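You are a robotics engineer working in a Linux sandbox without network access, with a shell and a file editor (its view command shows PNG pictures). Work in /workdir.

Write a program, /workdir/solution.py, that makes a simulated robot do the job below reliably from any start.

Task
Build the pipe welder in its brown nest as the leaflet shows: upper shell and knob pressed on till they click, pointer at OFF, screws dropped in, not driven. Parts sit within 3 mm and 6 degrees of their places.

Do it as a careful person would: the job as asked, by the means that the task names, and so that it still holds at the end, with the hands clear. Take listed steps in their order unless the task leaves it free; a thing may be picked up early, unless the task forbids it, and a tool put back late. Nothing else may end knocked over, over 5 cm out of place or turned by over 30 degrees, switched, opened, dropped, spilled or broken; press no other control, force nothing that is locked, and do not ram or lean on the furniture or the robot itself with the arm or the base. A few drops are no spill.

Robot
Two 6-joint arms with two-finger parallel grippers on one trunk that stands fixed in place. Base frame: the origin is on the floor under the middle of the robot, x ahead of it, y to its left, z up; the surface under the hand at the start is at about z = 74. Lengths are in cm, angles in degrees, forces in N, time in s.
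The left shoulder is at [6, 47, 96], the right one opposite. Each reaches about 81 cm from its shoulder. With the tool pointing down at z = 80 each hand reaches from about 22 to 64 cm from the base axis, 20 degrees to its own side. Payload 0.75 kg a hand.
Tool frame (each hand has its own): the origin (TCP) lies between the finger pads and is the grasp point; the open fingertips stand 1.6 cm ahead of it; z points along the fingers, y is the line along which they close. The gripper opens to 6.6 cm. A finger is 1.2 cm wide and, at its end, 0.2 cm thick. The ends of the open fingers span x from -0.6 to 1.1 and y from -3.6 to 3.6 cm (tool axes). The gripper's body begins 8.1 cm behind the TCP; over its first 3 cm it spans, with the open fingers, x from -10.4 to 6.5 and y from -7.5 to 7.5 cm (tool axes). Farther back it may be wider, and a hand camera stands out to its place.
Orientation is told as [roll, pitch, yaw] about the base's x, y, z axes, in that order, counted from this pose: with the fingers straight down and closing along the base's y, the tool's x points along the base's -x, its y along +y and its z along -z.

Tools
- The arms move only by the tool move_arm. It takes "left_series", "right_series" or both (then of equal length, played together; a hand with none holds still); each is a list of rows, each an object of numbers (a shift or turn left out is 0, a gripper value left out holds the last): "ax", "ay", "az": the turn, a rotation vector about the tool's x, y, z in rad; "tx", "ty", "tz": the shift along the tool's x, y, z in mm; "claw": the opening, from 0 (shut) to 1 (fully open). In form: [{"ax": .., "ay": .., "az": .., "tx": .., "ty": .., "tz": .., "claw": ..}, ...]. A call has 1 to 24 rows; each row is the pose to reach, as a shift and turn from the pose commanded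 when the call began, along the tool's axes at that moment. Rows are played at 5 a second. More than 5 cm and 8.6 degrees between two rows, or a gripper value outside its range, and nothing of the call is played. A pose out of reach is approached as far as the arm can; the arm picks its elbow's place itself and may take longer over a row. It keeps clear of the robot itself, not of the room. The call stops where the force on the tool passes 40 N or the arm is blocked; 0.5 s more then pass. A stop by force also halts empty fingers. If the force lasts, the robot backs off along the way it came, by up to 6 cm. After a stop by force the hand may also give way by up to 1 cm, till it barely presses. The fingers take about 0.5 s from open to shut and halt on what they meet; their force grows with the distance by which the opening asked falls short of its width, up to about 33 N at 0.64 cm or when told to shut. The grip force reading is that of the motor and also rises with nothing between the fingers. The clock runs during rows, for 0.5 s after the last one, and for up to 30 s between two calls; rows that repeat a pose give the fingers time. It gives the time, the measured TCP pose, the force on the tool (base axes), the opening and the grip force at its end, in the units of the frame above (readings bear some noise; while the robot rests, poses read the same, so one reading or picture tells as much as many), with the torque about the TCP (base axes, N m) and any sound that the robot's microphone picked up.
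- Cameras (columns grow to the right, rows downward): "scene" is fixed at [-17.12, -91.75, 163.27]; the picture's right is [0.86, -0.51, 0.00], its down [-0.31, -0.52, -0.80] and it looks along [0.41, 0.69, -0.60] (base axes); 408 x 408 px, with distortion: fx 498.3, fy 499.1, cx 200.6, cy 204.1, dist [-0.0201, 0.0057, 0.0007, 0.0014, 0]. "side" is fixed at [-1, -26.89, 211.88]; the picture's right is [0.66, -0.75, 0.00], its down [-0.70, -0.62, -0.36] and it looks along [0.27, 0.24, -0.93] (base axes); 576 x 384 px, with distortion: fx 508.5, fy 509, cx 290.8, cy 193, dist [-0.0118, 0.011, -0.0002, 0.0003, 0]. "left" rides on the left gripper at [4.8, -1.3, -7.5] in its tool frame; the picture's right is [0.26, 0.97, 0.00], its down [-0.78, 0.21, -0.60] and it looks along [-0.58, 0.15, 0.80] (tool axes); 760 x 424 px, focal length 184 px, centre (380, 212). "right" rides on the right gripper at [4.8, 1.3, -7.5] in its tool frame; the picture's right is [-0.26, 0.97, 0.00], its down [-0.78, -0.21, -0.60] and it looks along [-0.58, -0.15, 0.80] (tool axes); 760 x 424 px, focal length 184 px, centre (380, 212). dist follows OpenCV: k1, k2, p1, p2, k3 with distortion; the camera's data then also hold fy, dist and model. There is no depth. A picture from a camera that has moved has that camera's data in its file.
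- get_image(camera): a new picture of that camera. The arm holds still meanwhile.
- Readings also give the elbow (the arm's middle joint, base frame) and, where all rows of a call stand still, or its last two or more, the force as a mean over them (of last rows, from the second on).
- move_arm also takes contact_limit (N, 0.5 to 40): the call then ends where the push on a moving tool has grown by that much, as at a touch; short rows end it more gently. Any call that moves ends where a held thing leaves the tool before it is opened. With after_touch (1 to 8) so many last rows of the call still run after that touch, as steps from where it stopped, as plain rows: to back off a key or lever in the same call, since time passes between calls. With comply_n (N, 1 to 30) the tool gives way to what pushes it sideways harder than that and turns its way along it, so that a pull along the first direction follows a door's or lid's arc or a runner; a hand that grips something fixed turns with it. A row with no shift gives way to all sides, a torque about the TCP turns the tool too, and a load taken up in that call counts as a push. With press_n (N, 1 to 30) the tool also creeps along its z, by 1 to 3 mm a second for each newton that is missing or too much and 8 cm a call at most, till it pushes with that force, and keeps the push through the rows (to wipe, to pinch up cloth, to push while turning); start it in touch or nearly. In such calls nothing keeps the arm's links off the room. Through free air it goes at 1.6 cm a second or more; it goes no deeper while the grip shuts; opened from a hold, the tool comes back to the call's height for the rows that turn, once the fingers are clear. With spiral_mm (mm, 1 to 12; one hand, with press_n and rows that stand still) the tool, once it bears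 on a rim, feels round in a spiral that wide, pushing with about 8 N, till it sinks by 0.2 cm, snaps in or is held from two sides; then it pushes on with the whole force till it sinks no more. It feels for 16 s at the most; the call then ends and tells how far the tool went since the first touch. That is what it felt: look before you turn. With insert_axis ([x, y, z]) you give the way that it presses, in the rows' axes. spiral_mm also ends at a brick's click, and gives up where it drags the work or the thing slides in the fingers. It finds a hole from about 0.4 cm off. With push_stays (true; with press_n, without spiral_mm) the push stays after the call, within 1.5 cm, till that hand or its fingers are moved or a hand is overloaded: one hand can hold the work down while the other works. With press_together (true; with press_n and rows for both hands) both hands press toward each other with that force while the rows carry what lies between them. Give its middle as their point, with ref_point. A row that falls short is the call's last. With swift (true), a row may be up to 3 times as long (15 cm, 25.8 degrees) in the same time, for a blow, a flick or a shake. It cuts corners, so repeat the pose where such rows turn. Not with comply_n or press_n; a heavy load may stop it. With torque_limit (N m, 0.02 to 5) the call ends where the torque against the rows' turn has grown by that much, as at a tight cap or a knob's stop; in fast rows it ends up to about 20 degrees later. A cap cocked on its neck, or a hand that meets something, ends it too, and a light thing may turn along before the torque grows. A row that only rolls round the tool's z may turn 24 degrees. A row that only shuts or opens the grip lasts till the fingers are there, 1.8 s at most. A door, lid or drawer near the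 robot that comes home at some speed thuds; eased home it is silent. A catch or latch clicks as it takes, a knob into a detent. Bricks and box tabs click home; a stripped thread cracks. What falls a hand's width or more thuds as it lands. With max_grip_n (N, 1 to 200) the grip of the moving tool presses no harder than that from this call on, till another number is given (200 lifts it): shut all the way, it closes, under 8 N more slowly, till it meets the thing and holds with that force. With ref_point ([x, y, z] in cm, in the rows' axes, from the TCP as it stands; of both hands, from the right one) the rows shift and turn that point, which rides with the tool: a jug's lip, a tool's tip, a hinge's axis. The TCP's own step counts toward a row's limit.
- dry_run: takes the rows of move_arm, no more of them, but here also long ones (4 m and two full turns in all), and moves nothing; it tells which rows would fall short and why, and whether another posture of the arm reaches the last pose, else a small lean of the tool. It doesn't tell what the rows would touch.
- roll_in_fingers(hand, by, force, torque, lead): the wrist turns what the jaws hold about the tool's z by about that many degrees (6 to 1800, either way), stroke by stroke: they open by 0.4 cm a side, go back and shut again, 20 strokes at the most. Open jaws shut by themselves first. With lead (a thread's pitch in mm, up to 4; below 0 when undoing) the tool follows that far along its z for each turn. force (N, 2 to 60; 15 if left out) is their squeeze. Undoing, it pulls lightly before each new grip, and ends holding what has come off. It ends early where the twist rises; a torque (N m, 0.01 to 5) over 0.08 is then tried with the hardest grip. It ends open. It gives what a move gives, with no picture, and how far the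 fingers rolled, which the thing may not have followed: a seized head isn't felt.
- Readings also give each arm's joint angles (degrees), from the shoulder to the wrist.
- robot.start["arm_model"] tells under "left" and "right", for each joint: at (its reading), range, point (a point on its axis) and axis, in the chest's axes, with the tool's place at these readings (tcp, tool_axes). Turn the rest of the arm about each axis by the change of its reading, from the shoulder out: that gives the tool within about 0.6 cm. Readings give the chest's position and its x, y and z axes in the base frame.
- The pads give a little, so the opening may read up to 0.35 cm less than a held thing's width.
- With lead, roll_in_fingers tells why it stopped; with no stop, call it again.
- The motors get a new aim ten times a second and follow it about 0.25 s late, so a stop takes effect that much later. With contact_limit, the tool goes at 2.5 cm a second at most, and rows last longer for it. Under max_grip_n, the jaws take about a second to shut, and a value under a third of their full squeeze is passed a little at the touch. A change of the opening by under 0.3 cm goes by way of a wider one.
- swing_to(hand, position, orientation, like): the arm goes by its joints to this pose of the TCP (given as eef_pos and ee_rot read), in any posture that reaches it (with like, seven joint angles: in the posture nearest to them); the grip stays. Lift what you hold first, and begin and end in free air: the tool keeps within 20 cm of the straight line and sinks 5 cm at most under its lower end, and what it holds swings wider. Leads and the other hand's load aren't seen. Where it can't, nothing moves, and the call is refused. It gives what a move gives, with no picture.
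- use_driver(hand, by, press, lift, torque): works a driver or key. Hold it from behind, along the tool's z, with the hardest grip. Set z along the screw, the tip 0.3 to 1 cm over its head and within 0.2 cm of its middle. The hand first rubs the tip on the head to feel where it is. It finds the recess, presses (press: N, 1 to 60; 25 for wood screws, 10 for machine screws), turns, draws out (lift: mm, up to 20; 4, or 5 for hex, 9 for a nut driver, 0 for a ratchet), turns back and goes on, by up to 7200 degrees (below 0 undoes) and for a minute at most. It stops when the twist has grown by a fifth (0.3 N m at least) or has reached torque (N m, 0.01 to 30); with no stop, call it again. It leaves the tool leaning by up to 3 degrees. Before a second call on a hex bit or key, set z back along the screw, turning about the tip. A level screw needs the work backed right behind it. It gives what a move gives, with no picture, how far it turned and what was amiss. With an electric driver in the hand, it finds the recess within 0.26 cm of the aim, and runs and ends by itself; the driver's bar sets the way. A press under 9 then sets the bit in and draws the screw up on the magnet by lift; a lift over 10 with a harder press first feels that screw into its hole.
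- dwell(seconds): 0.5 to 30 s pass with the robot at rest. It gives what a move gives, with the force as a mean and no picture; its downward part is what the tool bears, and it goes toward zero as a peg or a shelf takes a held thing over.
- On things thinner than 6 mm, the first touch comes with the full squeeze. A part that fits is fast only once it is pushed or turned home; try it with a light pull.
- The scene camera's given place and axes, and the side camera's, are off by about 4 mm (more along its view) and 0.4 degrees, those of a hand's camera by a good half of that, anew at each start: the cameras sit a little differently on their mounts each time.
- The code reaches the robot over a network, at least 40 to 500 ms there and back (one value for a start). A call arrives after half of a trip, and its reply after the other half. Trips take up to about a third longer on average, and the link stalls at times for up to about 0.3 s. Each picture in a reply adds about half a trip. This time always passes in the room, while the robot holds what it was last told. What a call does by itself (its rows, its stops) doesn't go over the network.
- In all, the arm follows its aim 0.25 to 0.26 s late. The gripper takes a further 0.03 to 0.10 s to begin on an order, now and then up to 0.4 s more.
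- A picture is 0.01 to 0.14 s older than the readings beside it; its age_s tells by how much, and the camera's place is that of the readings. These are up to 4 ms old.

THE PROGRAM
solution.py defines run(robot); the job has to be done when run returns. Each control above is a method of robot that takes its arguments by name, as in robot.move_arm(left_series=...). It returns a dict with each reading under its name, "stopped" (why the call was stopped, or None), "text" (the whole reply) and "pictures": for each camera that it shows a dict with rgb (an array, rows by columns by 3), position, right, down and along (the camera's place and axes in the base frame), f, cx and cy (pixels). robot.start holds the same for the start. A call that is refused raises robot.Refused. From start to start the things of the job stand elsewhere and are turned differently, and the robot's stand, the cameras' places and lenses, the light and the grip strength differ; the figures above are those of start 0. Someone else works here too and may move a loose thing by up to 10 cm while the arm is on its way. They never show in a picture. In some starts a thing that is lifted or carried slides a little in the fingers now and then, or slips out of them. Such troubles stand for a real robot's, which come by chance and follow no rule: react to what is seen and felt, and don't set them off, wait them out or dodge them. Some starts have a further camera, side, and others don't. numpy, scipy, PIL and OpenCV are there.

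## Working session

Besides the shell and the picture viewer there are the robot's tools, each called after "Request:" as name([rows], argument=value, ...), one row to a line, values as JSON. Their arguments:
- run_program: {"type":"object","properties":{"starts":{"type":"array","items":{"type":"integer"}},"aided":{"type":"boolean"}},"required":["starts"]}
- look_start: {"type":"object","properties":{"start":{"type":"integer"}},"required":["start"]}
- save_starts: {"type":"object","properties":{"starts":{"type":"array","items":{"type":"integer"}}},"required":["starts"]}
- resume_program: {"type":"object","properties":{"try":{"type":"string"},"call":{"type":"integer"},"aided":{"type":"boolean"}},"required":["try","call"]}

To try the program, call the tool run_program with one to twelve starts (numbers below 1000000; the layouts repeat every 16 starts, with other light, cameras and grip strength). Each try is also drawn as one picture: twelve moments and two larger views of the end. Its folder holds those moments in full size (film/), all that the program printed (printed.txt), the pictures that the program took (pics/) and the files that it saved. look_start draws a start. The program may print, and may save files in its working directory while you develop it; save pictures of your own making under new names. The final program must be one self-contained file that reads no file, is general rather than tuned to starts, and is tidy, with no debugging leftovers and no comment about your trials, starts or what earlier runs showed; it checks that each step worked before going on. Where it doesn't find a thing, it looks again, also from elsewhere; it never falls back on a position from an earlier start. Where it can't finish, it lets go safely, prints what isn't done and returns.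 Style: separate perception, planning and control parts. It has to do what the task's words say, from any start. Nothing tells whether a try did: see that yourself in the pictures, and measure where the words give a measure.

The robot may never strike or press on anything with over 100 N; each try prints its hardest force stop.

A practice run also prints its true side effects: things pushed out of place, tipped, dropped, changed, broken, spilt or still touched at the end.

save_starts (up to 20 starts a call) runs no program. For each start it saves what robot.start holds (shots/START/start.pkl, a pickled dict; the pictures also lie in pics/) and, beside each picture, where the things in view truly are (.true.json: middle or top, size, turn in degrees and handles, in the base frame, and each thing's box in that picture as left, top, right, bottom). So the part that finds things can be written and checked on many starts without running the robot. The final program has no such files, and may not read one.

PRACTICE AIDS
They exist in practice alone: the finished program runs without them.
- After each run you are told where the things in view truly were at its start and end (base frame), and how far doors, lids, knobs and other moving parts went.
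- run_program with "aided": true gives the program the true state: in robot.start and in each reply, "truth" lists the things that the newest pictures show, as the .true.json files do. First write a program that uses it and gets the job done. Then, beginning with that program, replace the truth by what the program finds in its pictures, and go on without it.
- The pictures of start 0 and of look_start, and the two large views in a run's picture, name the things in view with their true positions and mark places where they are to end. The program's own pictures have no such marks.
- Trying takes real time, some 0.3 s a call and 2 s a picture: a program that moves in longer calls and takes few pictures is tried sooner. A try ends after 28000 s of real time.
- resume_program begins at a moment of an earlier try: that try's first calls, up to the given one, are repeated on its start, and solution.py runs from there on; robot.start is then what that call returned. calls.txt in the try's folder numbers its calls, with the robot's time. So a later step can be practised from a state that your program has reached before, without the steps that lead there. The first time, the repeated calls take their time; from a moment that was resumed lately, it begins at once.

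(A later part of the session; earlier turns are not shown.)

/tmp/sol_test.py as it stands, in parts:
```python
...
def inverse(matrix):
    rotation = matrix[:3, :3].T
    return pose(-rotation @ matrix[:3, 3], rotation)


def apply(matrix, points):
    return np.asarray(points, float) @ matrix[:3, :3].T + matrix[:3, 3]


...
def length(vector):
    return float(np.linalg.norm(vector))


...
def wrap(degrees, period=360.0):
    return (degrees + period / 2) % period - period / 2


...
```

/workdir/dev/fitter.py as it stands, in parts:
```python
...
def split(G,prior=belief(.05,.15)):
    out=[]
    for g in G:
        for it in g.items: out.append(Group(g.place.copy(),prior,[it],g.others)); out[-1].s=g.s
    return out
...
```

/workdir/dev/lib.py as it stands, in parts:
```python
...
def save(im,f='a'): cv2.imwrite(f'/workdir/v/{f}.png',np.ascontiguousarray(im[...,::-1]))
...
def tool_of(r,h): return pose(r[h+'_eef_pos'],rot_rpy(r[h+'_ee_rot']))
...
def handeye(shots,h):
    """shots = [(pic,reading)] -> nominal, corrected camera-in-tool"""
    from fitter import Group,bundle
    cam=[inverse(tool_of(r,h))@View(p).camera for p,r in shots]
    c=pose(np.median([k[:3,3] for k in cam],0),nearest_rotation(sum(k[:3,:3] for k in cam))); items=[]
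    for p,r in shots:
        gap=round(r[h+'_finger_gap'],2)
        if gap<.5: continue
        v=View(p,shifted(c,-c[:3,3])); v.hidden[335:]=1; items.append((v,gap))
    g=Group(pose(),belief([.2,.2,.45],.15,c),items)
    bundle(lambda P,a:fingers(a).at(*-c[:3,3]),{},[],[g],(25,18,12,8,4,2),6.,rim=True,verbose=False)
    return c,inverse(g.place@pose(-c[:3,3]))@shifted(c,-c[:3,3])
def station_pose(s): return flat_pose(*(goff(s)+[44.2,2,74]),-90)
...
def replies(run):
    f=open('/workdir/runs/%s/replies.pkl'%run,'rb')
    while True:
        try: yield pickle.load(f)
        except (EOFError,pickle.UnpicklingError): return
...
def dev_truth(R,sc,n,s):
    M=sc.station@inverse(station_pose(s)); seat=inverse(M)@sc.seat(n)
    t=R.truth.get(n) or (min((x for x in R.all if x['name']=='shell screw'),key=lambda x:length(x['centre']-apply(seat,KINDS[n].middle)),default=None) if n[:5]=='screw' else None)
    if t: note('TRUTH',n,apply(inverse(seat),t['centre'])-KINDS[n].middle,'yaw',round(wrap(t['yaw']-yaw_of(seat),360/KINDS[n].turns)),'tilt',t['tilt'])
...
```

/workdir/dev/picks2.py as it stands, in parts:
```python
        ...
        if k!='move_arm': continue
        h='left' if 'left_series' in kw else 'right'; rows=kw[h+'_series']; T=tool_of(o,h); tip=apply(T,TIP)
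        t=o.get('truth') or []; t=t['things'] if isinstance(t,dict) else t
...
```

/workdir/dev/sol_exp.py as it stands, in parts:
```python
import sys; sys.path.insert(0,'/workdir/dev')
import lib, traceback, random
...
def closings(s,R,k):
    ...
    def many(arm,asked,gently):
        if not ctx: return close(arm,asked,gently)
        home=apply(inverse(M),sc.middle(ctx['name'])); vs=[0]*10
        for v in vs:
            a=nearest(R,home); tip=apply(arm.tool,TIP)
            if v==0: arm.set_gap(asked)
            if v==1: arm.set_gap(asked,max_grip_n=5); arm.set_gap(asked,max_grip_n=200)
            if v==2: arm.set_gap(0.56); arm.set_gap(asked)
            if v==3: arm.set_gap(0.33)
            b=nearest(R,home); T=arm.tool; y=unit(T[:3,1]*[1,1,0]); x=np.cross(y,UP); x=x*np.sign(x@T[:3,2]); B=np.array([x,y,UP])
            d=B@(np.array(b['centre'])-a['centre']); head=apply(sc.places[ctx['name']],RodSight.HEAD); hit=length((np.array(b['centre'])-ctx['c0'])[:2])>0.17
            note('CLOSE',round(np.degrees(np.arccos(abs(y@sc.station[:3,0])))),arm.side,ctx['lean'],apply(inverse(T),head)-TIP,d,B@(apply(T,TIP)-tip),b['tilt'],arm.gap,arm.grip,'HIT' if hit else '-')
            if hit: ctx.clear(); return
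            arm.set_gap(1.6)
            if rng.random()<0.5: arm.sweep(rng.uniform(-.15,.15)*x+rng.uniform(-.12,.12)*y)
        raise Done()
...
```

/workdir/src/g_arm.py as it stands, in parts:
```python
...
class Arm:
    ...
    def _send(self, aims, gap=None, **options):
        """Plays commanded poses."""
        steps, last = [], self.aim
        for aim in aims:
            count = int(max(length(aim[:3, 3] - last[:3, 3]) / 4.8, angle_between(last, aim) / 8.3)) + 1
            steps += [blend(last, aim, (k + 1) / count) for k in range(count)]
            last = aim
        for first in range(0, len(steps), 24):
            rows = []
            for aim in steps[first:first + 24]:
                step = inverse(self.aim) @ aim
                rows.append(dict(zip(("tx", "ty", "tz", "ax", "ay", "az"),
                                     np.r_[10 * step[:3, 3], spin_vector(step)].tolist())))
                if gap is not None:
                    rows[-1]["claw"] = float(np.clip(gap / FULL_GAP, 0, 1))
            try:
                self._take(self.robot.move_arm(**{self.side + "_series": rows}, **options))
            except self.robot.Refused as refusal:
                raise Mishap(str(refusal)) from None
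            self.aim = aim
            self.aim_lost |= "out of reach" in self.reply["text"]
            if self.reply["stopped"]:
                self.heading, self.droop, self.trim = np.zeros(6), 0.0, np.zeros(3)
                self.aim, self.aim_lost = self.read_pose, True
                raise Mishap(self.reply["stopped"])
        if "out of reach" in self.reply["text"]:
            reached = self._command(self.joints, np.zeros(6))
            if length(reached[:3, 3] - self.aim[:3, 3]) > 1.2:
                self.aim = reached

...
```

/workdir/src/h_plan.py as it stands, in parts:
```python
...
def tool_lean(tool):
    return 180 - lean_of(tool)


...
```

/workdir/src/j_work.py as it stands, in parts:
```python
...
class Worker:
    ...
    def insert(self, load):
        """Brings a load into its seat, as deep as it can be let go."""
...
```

```bash
cd /workdir; cat > /tmp/cl5.py <<'E'
import sys; sys.path.insert(0,'/workdir/dev')
from lib import *
rows_=[]
for run in sorted(glob.glob('/workdir/runs/03[01234]_start*')):
    run=run.split('/')[-1]; s=int(run.split('start')[1]); last={}; M=inverse(station_pose(s)); prev=None; n=-1
    if not os.path.exists('/workdir/runs/%s/replies.pkl'%run): continue
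    for k,kw,o in replies(run):
        if o is None: continue
        n+=1
        t=o.get('truth'); t=t['things'] if isinstance(t,dict) else t or []
        S=[np.r_[apply(M,x['centre']),x['yaw']+90] for x in t if x['name']=='shell screw']
        if k=='move_arm':
            h='left' if 'left_series' in kw else 'right'; rows=kw[h+'_series']; c=rows[-1].get('claw'); g=o[h+'_finger_gap']
            T=M@tool_of(o,h); tip=apply(T,TIP)
            if c is not None and len(rows)==1 and c*6.6<0.4 and prev and S and abs(tip[1]-13.5)<1.5 and abs(tip[0])<8.5 and tip[2]<4.2 and (last.get(h,0)>0.52 or 'max_grip_n' in kw):
                a=min(prev,key=lambda p:length(p[:3]-tip)); b=min(S,key=lambda p:length(p[:3]-a[:3])); home=np.array([round(a[0]/3.5)*3.5,13.52,1.76])
                if length((a[:3]-home)[:2])<0.12:
                    th=np.degrees(np.arctan2(T[1,1],T[0,1])); hit=length((b[:3]-home)[:2])>0.2
                    rows_.append((th,c*6.6,hit,a[3],b[3],g,int(run[:3]),s,n,tool_lean(T)))
                    if hit: print(run,n,h,'th %.0f'%wrap(th,180),'asked %.2f'%(c*6.6),(b[:3]-home).round(2),'yaw',a[3],'->',b[3],'rel60 %.0f -> %.0f'%(wrap(th-a[3],60),wrap(th-b[3],60)),'gap',g)
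            last[h]=g
        prev=S or prev
A=np.array(rows_); np.save('/tmp/cl5.npy',A)
for P in (30,45,60,90):
    r=np.abs((A[:,0]-A[:,4]+P/2)%P-P/2); print('after, period',P,np.histogram(r,6,(0,P/2))[0])
r=np.abs((A[:,0]-A[:,3]+30)%60-30); turned=np.abs((A[:,4]-A[:,3]+180)%360-180); dg=np.abs(np.abs((A[:,0]+90)%180-90)-45)<6
for lo in range(0,30,4):
    m=(r>=lo)&(r<lo+4); print(lo,'diag %d/%d'%(A[m&dg,2].sum(),(m&dg).sum()),'other %d/%d'%(A[m&~dg,2].sum(),(m&~dg).sum()),'turned',np.percentile(turned[m],[50,90]) if m.any() else '','gap',np.median(A[m,5]) if m.any() else '')
E
python /tmp/cl5.py
```

```text
031_start44 231 right th 42 asked 0.20 [ 0.2  -0.22  0.14] yaw 0.0 -> -26.0 rel60 -18 -> 8 gap 0.45
031_start53 358 left th -42 asked 0.20 [0.2  0.18 0.04] yaw 0.0 -> 28.0 rel60 18 -> -10 gap 0.29
031_start55 281 left th -44 asked 0.18 [-0.2  -0.12  0.04] yaw 0.0 -> 28.0 rel60 16 -> -12 gap 0.5
032_start58 663 left th -48 asked 0.19 [-0.1  -0.22  0.04] yaw 0.0 -> 30.0 rel60 12 -> -18 gap 0.49
032_start61 839 left th -49 asked 0.20 [-0.2  -0.22  0.04] yaw 0.0 -> 29.0 rel60 11 -> -18 gap 0.5
033_start70 31 left th -19 asked 0.08 [0.2  0.18 0.04] yaw 0.0 -> -25.0 rel60 -19 -> 6 gap 0.43
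033_start72 228 right th -15 asked 0.08 [-0.1  -0.22  0.04] yaw -1.0 -> -25.0 rel60 -14 -> 10 gap 0.46
033_start74 36 left th -48 asked 0.08 [-0.3  -0.22  0.04] yaw 0.0 -> 25.0 rel60 12 -> -13 gap 0.43
033_start74 162 right th 41 asked 0.20 [ 0.2  -0.22  0.14] yaw -3.0 -> -26.0 rel60 -16 -> 7 gap 0.49
033_start74 215 right th 41 asked 0.20 [ 0.3  -0.12  0.04] yaw -29.0 -> 0.0 rel60 10 -> -19 gap 0.49
033_start76 52 right th 27 asked 0.08 [-0.1   0.18  0.04] yaw 16.0 -> 31.0 rel60 11 -> -4 gap 0.38
033_start76 173 right th 42 asked 0.33 [ 0.4  -0.22  0.04] yaw 0.0 -> -33.0 rel60 -18 -> 15 gap 0.42
033_start77 223 left th -49 asked 0.13 [-0.1  -0.22  0.04] yaw 0.0 -> 30.0 rel60 11 -> -19 gap 0.48
033_start78 28 right th 39 asked 0.08 [ 0.2  -0.12  0.04] yaw 0.0 -> -26.0 rel60 -21 -> 5 gap 0.53
033_start78 173 left th -44 asked 0.20 [0.2  0.18 0.14] yaw 0.0 -> 33.0 rel60 16 -> -17 gap 0.21
034_start83 493 left th -20 asked 0.20 [-0.1  -0.22  0.14] yaw 0.0 -> -27.0 rel60 -20 -> 7 gap 0.47
034_start90 208 left th -48 asked 0.20 [0.4  0.18 0.04] yaw 0.0 -> 26.0 rel60 12 -> -14 gap 0.21
after, period 30 [1068  454  189  129  100   50]
after, period 45 [523 167 188 460 452 200]
after, period 60 [1351  216   74   76  102  171]
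after, period 90 [584  97  76 576 551 106]
0 diag 0/566 other 0/552 turned [0. 1.] gap 0.44
4 diag 0/140 other 0/118 turned [0. 1.] gap 0.44
8 diag 4/75 other 1/52 turned [ 0. 18.] gap 0.44
12 diag 4/48 other 1/46 turned [13. 22.] gap 0.44
16 diag 4/57 other 2/34 turned [ 3. 20.] gap 0.45
20 diag 1/15 other 0/94 turned [ 0.  14.6] gap 0.48
24 diag 0/17 other 0/80 turned [0.  1.4] gap 0.49
28 diag 0/23 other 0/73 turned [0. 1.] gap 0.49
```

```bash
cd /workdir; ls; wc -l src/*; cat src/h_plan.py
```

```text
bak
build.py
cache
dev
pics
runs
shots
solution.py
src
start0
v
   227 src/a_geometry.py
   272 src/b_shapes.py
   269 src/c_vision.py
   132 src/d_scene.py
    47 src/da_station.py
   319 src/db_evidence.py
   246 src/dc_screw.py
   132 src/e_kinematics.py
    66 src/f_eye.py
   237 src/g_arm.py
   292 src/h_plan.py
   211 src/i_look.py
   633 src/j_work.py
    14 src/k_run.py
  3097 total
# ======================================================================================
# Planning: grasps, and ways to bring a part to its seat
# ======================================================================================


def finger_points(gap):
    """Points on the fingers, in the tool's frame."""
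    points = []
    for rise in np.r_[np.arange(0, 2.5, 0.2), np.arange(2.5, 7.1, 0.75)]:
        inner, outer = gap / 2 + FINGER_TAPER * rise, gap / 2 + 0.2 + 0.43 * min(rise, 5.6)
        xs = np.linspace(-0.13 - 0.365 * rise, 0.84 + (0.2 if rise < 5 else 0.3) * rise, 5 + int(rise))
        points += [(x, sign * y, TIP_Z - rise) for x in xs for y in (inner, outer) for sign in (-1, 1)]
    return np.array(points)


BODY_POINTS = np.array([(x, y, z) for z in (-8.1, -11.1, -15.0) for x, half in (
    (-10.4, 3.0), (-8.0, 3.0), (-5.5, 3.0), (-3.0, 7.5), (0.0, 7.5), (3.0, 7.5), (4.8, 3.5), (6.5, 3.5))
                        for y in np.linspace(-half, half, 7)])
BODY_GUARD = np.array([(9.1, 0, -9), (-6, 0, -9), (0, 0, -20)]
                      + [(x, side * y, -9) for side in (-1, 1) for x, y in ((0, 10.7), (7, 7.5), (-4.5, 7.5))])
STAND_EDGE = 15.2
LEANS = (0, 8, -8, 16, -16, 24, -24, 32, -32, 40, -38, 46, -44, 52)
OPENING, LETTING_GO = 0.9, 0.36
SHALLOW_BITE = np.array([-0.35, 0.0, -0.15])
DETOUR = 20.0


class Grasp:
    """A way to hold a part: hand is the tool's pose in the part's frame, bite the point's offset from the fingertips."""

    def __init__(self, cost, point, yaw, width, lean, bite, spare, opening=OPENING):
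        self.cost, self.point, self.width, self.lean, self.spare = cost, np.array(point, float), width, lean, spare
        self.opening = opening
        self.hand = pose(point) @ turn("z", yaw - 90) @ DOWN @ turn("y", -lean) @ pose(-TIP - bite)

    def gap(self, twist=0.0):
        """The opening with which the fingers come down."""
        return min(self.width + self.opening + abs(twist) / 40, FULL_GAP)

    def twisted(self, place, twist):
        """The pose into which the closing fingers turn a part."""
        pivot = apply(place, self.point)
        return pose(pivot) @ turn("z", twist) @ pose(-pivot) @ place


def grasps_of(kind, upright=True):
    leans = LEANS if upright else LEANS + (90, -90, 70, -70, 110, -110, 136, -136, 128, -128, 142, -142)
    bites = [(12 * back, kind.bite + back * UP) for back in ((0,) if upright else (0, 0.2, 0.35))]
    costs = {lean: kind.big * max(0, abs(lean) - 20) for lean in leans}
    if kind.screw:
        bites = bites[:1] + [(6, SHALLOW_BITE)] * (not upright)
        costs = {lean: 30 * (lean < 16) + 1.2 * max(0, lean - 32) * (lean < 56) for lean in leans if 0 <= lean <= 90}
    opening, step = OPENING if upright else 0.5, 14 if kind.screw else 3
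    return [Grasp(step * rank + extra + cost, point, yaw + flip, width, lean, bite, rank >= len(kind.grips), opening)
            for rank, (point, yaw, width) in enumerate(kind.grips + kind.spare) for flip in (0, 180)
            for lean, cost in costs.items() for extra, bite in bites]


def tool_lean(tool):
    return 180 - lean_of(tool)


class Judge:
    """Rates poses of a hand among the things on the bench. Lower is better; None means impossible."""

    def __init__(self, relief):
        self.relief = relief
        self._fingers = {}

    def fingers_room(self, tool, gap, margin):
        gap = round(gap, 1)
        if gap not in self._fingers:
            self._fingers[gap] = finger_points(gap)
        return self.relief.room(apply(tool, self._fingers[gap]), margin)

    def widest(self, tool, width):
        """How wide there is room to open the fingers round a part."""
        spare = next((spare for spare in (1.2, 0.9, 0.7, 0.5) if self.fingers_room(tool, width + spare, 0.1) > 0), LETTING_GO)
        return min(width + spare, FULL_GAP)

    def opening(self, tool, least):
        """The opening with which the fingers best come down round a part."""
        spare = next((spare for spare in (0.9, 0.6, 0.3) if self.fingers_room(tool, least + spare, 0.4) > 0), 0)
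        return min(least + spare, FULL_GAP)

    def reach(self, arm, tool, lift):
        chain = arm.chain
        if chain.stretch(tool) < -4:
            return None
        for height in (lift, 0):
            joints = arm.calibration.joints(shifted(tool, height * UP))
            read = chain.forward(joints)
            if not chain.reaches(read, 0.7) or apply(read, BODY_GUARD)[:, 0].min() < STAND_EDGE:
                return None
        return (4 * max(0.0, 2.5 - chain.stretch(read)) + 1.5 * max(0.0, joints[1] - 65)
                + 0.2 * max(0.0, abs(joints[5]) - 140) + 0.5 * max(0.0, 30 - joints[4]))

    def hand(self, arm, tool, gap, lift, sink=0.0):
        """sink: how much higher than planned the hand may let go."""
        if tool[2, 2] > -0.56 or abs(tool[2, 1]) > 0.45:
            return None
        cost = self.reach(arm, tool, lift)
        if cost is None or self.relief.room(apply(tool, BODY_POINTS), 0.6) < 0.3:
            return None
        for margin, penalty in ((0.4, 0), (0.2, 4), (0.1, 10), (0.0, 25)):
            if self.fingers_room(tool, gap, margin) + sink > 0.02:
                return cost + penalty + 40 * abs(tool[2, 1])
        return None

    def best(self, arm, hand, places, gap, lift, lean_cost, sink=0.0, diagonal_cost=0.0):
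        """The cost and the best of some poses of a part that look alike."""
        rated = []
        for place in places:
            tool = place @ hand
            cost = self.hand(arm, tool, gap, lift, sink)
            if cost is not None:
                spun = abs(arm.chain.solve(tool)[5])
                along, across = tool[:3, 1] @ self.relief.station[:3, :2]
                cost += diagonal_cost * ((2 * along * across) ** 8 + 0.2 * across ** 2)
                rated.append((cost + lean_cost * tool_lean(tool) + 0.01 * spun, place))
        return min(rated, key=lambda item: item[0]) if rated else (None, None)

    def vantage(self, arm, point, distance, slope, spun, gap):
        """A free pose from which the camera has a point in view; slope tells how obliquely."""
        bearing = arm.chain.bearing(point)
        options = itertools.product(range(-20, 57, 4), range(-90, 91, 15), (0, 3, 6), (0, 2, 4, 6))
        for lean, swivel, farther, outward in sorted(options, key=lambda item: np.abs(item) @ (0.1, 0.05, 0.7, 0.7)):
            tool = turn("z", bearing) @ turn("y", -lean) @ turn("z", spun + swivel) @ DOWN
            aim = [4.8 - slope * (distance + farther), 0, distance + farther - 7.5]
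            tool = shifted(tool, point + [outward, 0, 0] - apply(tool, aim))
            cost = self.reach(arm, tool, 0)
            if cost is not None and cost < 3 and self.relief.room(apply(tool, BODY_POINTS), 1.5) > 1.5 and \
                    self.fingers_room(tool, gap, 1.0) > 1:
                return tool
        return None

    def pressing(self, arms, point):
        """The arm and the pose with which shut fingertips best press on a point, or None."""
        rated = []
        for arm, lean in itertools.product(arms, LEANS[:9]):
            hand = Grasp(0, (0, 0, 0.5 * abs(np.sin(np.radians(lean)))), 0, 0, lean, 0, False).hand
            cost, place = self.best(arm, hand, [flat_pose(*point, yaw) for yaw in range(0, 360, 20)], 0, 3.0, 0.5, 0.2)
            if cost is not None:
                rated.append((cost, arm, place @ hand))
        return min(rated, key=lambda item: item[0])[1:] if rated else None


class Move:
    """One pick and place: the arm, the grasp, and the part's pose before and after.

    twist: how far the closing fingers turn the part.
    """

    def __init__(self, cost, arm, grasp, start, twist, goal=None, to_seat=False):
        self.cost, self.arm, self.grasp, self.start, self.twist = cost, arm, grasp, start, twist
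        self.goal, self.to_seat = goal, to_seat

    def ending(self, cost, goal, to_seat):
        return Move(self.cost + cost, self.arm, self.grasp, self.start, self.twist, goal, to_seat)


def cheapest(moves):
    return min((move for move in moves if move is not None), key=lambda move: move.cost, default=None)


class Planner:
    """Finds the next move for a part: straight to its seat, or to a free spot from which that is easier.

    Grasps like those that have failed count as dearer. So do those that close diagonally over the rack, as they can
    squeeze a screw into a corner of its hole.
    """

    def __init__(self, scene, arms, name, failed=()):
        self.scene, self.arms, self.name, self.kind = scene, arms, name, KINDS[name]
        self.judge = Judge(scene.relief(without=[name]))
        self.place = scene.places[name]
        self.grasps = grasps_of(self.kind, lean_of(self.place) < 45)
        self.diagonal_cost = 25 * (self.kind.screw and lean_of(self.place) < 20 and scene.at_home(name, 2.0))
        for grasp, other in itertools.product(self.grasps, failed):
            grasp.cost += (other.width == grasp.width) * (10 if abs(other.lean - grasp.lean) < 10 else 5)
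        seats = [scene.seat(name) @ twist for twist in self.kind.alike()]
        self.endings = []
        fitting = [grasp for grasp in self.grasps if not (grasp.spare and (self.kind.stands or self.kind.screw))]
        for arm, grasp in itertools.product(arms, fitting):
            cost, goal = self.judge.best(arm, grasp.hand, seats, grasp.width + LETTING_GO, self.kind.entry + 1.5, 0.35,
                                         self.kind.drop if self.kind.screw else min(0.3, self.kind.entry / 2))
            if cost is not None:
                self.endings.append((cost + 2 * DETOUR * grasp.spare, arm, grasp, goal))
        self.endings.sort(key=lambda item: item[0] + item[2].cost)

    def pick(self, arm, grasp, place, twists=(0,), sink=0.0):
        starts = [place @ alike for alike in self.kind.alike(True)]
        for twist in twists:
            turned = [grasp.twisted(start, twist) for start in starts] if twist else starts
            cost, best = self.judge.best(arm, grasp.hand, turned, grasp.gap(twist), 3.0, 0.2, sink, self.diagonal_cost)
            if cost is not None:
                start = next(start for start, other in zip(starts, turned) if other is best)
                return Move(cost + grasp.cost + abs(twist), arm, grasp, start, twist)
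        return None

    def picks(self, twists=(0,), sink=0.0):
        """The ways to take the part up as it lies, the best first."""
        moves = [self.pick(arm, grasp, self.place, twists, sink) for arm in self.arms for grasp in self.grasps]
        return sorted(filter(None, moves), key=lambda move: move.cost)

    def put(self, picks, spots):
        """The best move that sets the part down in one of some poses."""
        rated = [(pick, self.judge.best(pick.arm, pick.grasp.hand, spots, pick.grasp.gap(), 3.0, 0.2)) for pick in picks]
        return cheapest(pick.ending(cost + DETOUR, spot, False) for pick, (cost, spot) in rated if cost is not None)

    def direct(self, place):
        best = None
        for cost, arm, grasp, goal in self.endings:
            if best is not None and cost + grasp.cost >= best.cost:
                break
            pick = self.pick(arm, grasp, place)
            best = cheapest([best, pick and pick.ending(cost, goal, True)])
        return best

    def free_spots(self, side, near):
        """Poses of the part on one of its sides, on level ground with room round them, nearest to a point first."""
        kind, relief = self.kind, self.judge.relief
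        side = shifted(side, -apply(side, kind.middle) * [1, 1, 0] - apply(side, kind.skin)[:, 2].min() * UP)
        body = np.unique(np.round(apply(side, kind.skin) * [2, 2, 0]) / 2, axis=0)
        base = body * (0.6 if kind.big else 2.0)
        grid = np.array(list(itertools.product(np.arange(-36, 39, 2.0), np.arange(-15, 12, 2.0), [0.0])))
        grid[:, 2] = relief.height(apply(self.scene.station, grid), 0.0)[0]
        for x, y, level in grid[np.argsort(np.linalg.norm(apply(self.scene.station, grid) - near, axis=1))]:
            for yaw in range(0, 360, 30) if level < 1.1 else ():
                spot = flat_pose(x, y, level, yaw)
                points, spot = apply(spot, body), self.scene.station @ spot
                if points[:, 1].min() > BENCH_EDGE + 1 and points[:, 0].max() < 40 and \
                        relief.room(apply(spot, body), 0.8 if kind.big else 1.8) > -0.1 and \
                        relief.height(apply(spot, base), 0.0)[0].min() > level - 0.1:
                    yield spot @ side

    def detour(self, to_beat, twists=(0,)):
        """The best move to an upright pose from which the part can go to its seat."""
        picks = [pick for pick in self.picks(twists) if abs(pick.grasp.lean) < 56][:14]
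        if not picks or not self.endings:
            return None
        best, floor = None, DETOUR + picks[0].cost + self.endings[0][0]
        for count, spot in enumerate(self.free_spots(pose(), self.place[:3, 3]) if floor < to_beat else ()):
            way = 0.05 * length(spot[:3, 3] - self.place[:3, 3]) + 0.01 * count
            if floor + way + 2 >= to_beat:
                break
            move = self.put(picks, [spot])
            onward = self.direct(spot) if move is not None and move.cost + way < to_beat else None
            if onward is not None and move.cost + onward.cost + way < to_beat:
                best, to_beat = move, move.cost + onward.cost + way
        return best

    def turn_round(self):
        """A move that lays a fallen part so that it can then be stood up, or taken to its seat."""
        picks = (self.picks() or self.picks(sink=0.2))[:30]
        sides = [side for side, _ in self.kind.sides() if 45 < lean_of(side) < 135]
        if picks and lean_of(self.place) < 135:
            alike = [side @ twist for side in sides for twist in self.kind.alike(True)]
            sides = [min(alike, key=lambda side: (side @ picks[0].grasp.hand)[2, 2])]
        elif self.kind.turns == ROUND:
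            sides = [side @ twist for side in sides for twist in self.kind.alike()[::2]]
        standing = [grasp for grasp in self.grasps if 36 < abs(grasp.lean) < 56]
        for side in sides if picks else ():
            handy = picks[0].arm.chain.shoulder * [1, 0.6, 0] + [32, 0, BENCH_Z]
            for spot in itertools.islice(self.free_spots(side, handy), 240):
                move = self.put(picks, [spot])
                if move is not None and not self.kind.stands:
                    if self.direct(spot):
                        return move
                elif move is not None:
                    onward = filter(None, (self.pick(move.arm, grasp, spot) for grasp in standing))
                    upright = [shifted(turn("z", yaw), apply(spot, self.kind.middle) * [1, 1, 0]
                                       + apply(spot, self.kind.skin)[:, 2].min() * UP) for yaw in range(0, 360, 30)]
                    if self.put(list(onward), upright):
                        return move
        return None

    def put_back(self, move, held):
        """A move that stands a held part on the bench, with the hand turned as it was meant to be if need be."""
        for hand in (inverse(held), move.grasp.hand):
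            for spot in itertools.islice(self.free_spots(pose(), self.place[:3, 3]), 600):
                if self.judge.hand(move.arm, spot @ hand, move.grasp.gap(), 3.0) is not None:
                    return Move(0, move.arm, move.grasp, self.place, 0, spot @ hand @ held)
        return Move(0, move.arm, move.grasp, self.place, 0, move.start @ move.grasp.hand @ held)

    def next_move(self):
        if not self.kind.stands:
            return self.direct(self.place) or (self.turn_round() if lean_of(self.place) > 45 else None)
        if lean_of(self.place) > 45:
            return self.detour(np.inf) or self.turn_round()
        direct = self.direct(self.place)
        return self.detour(np.inf if direct is None else direct.cost) or direct or self.detour(np.inf, (14, -14, 28, -28))
```

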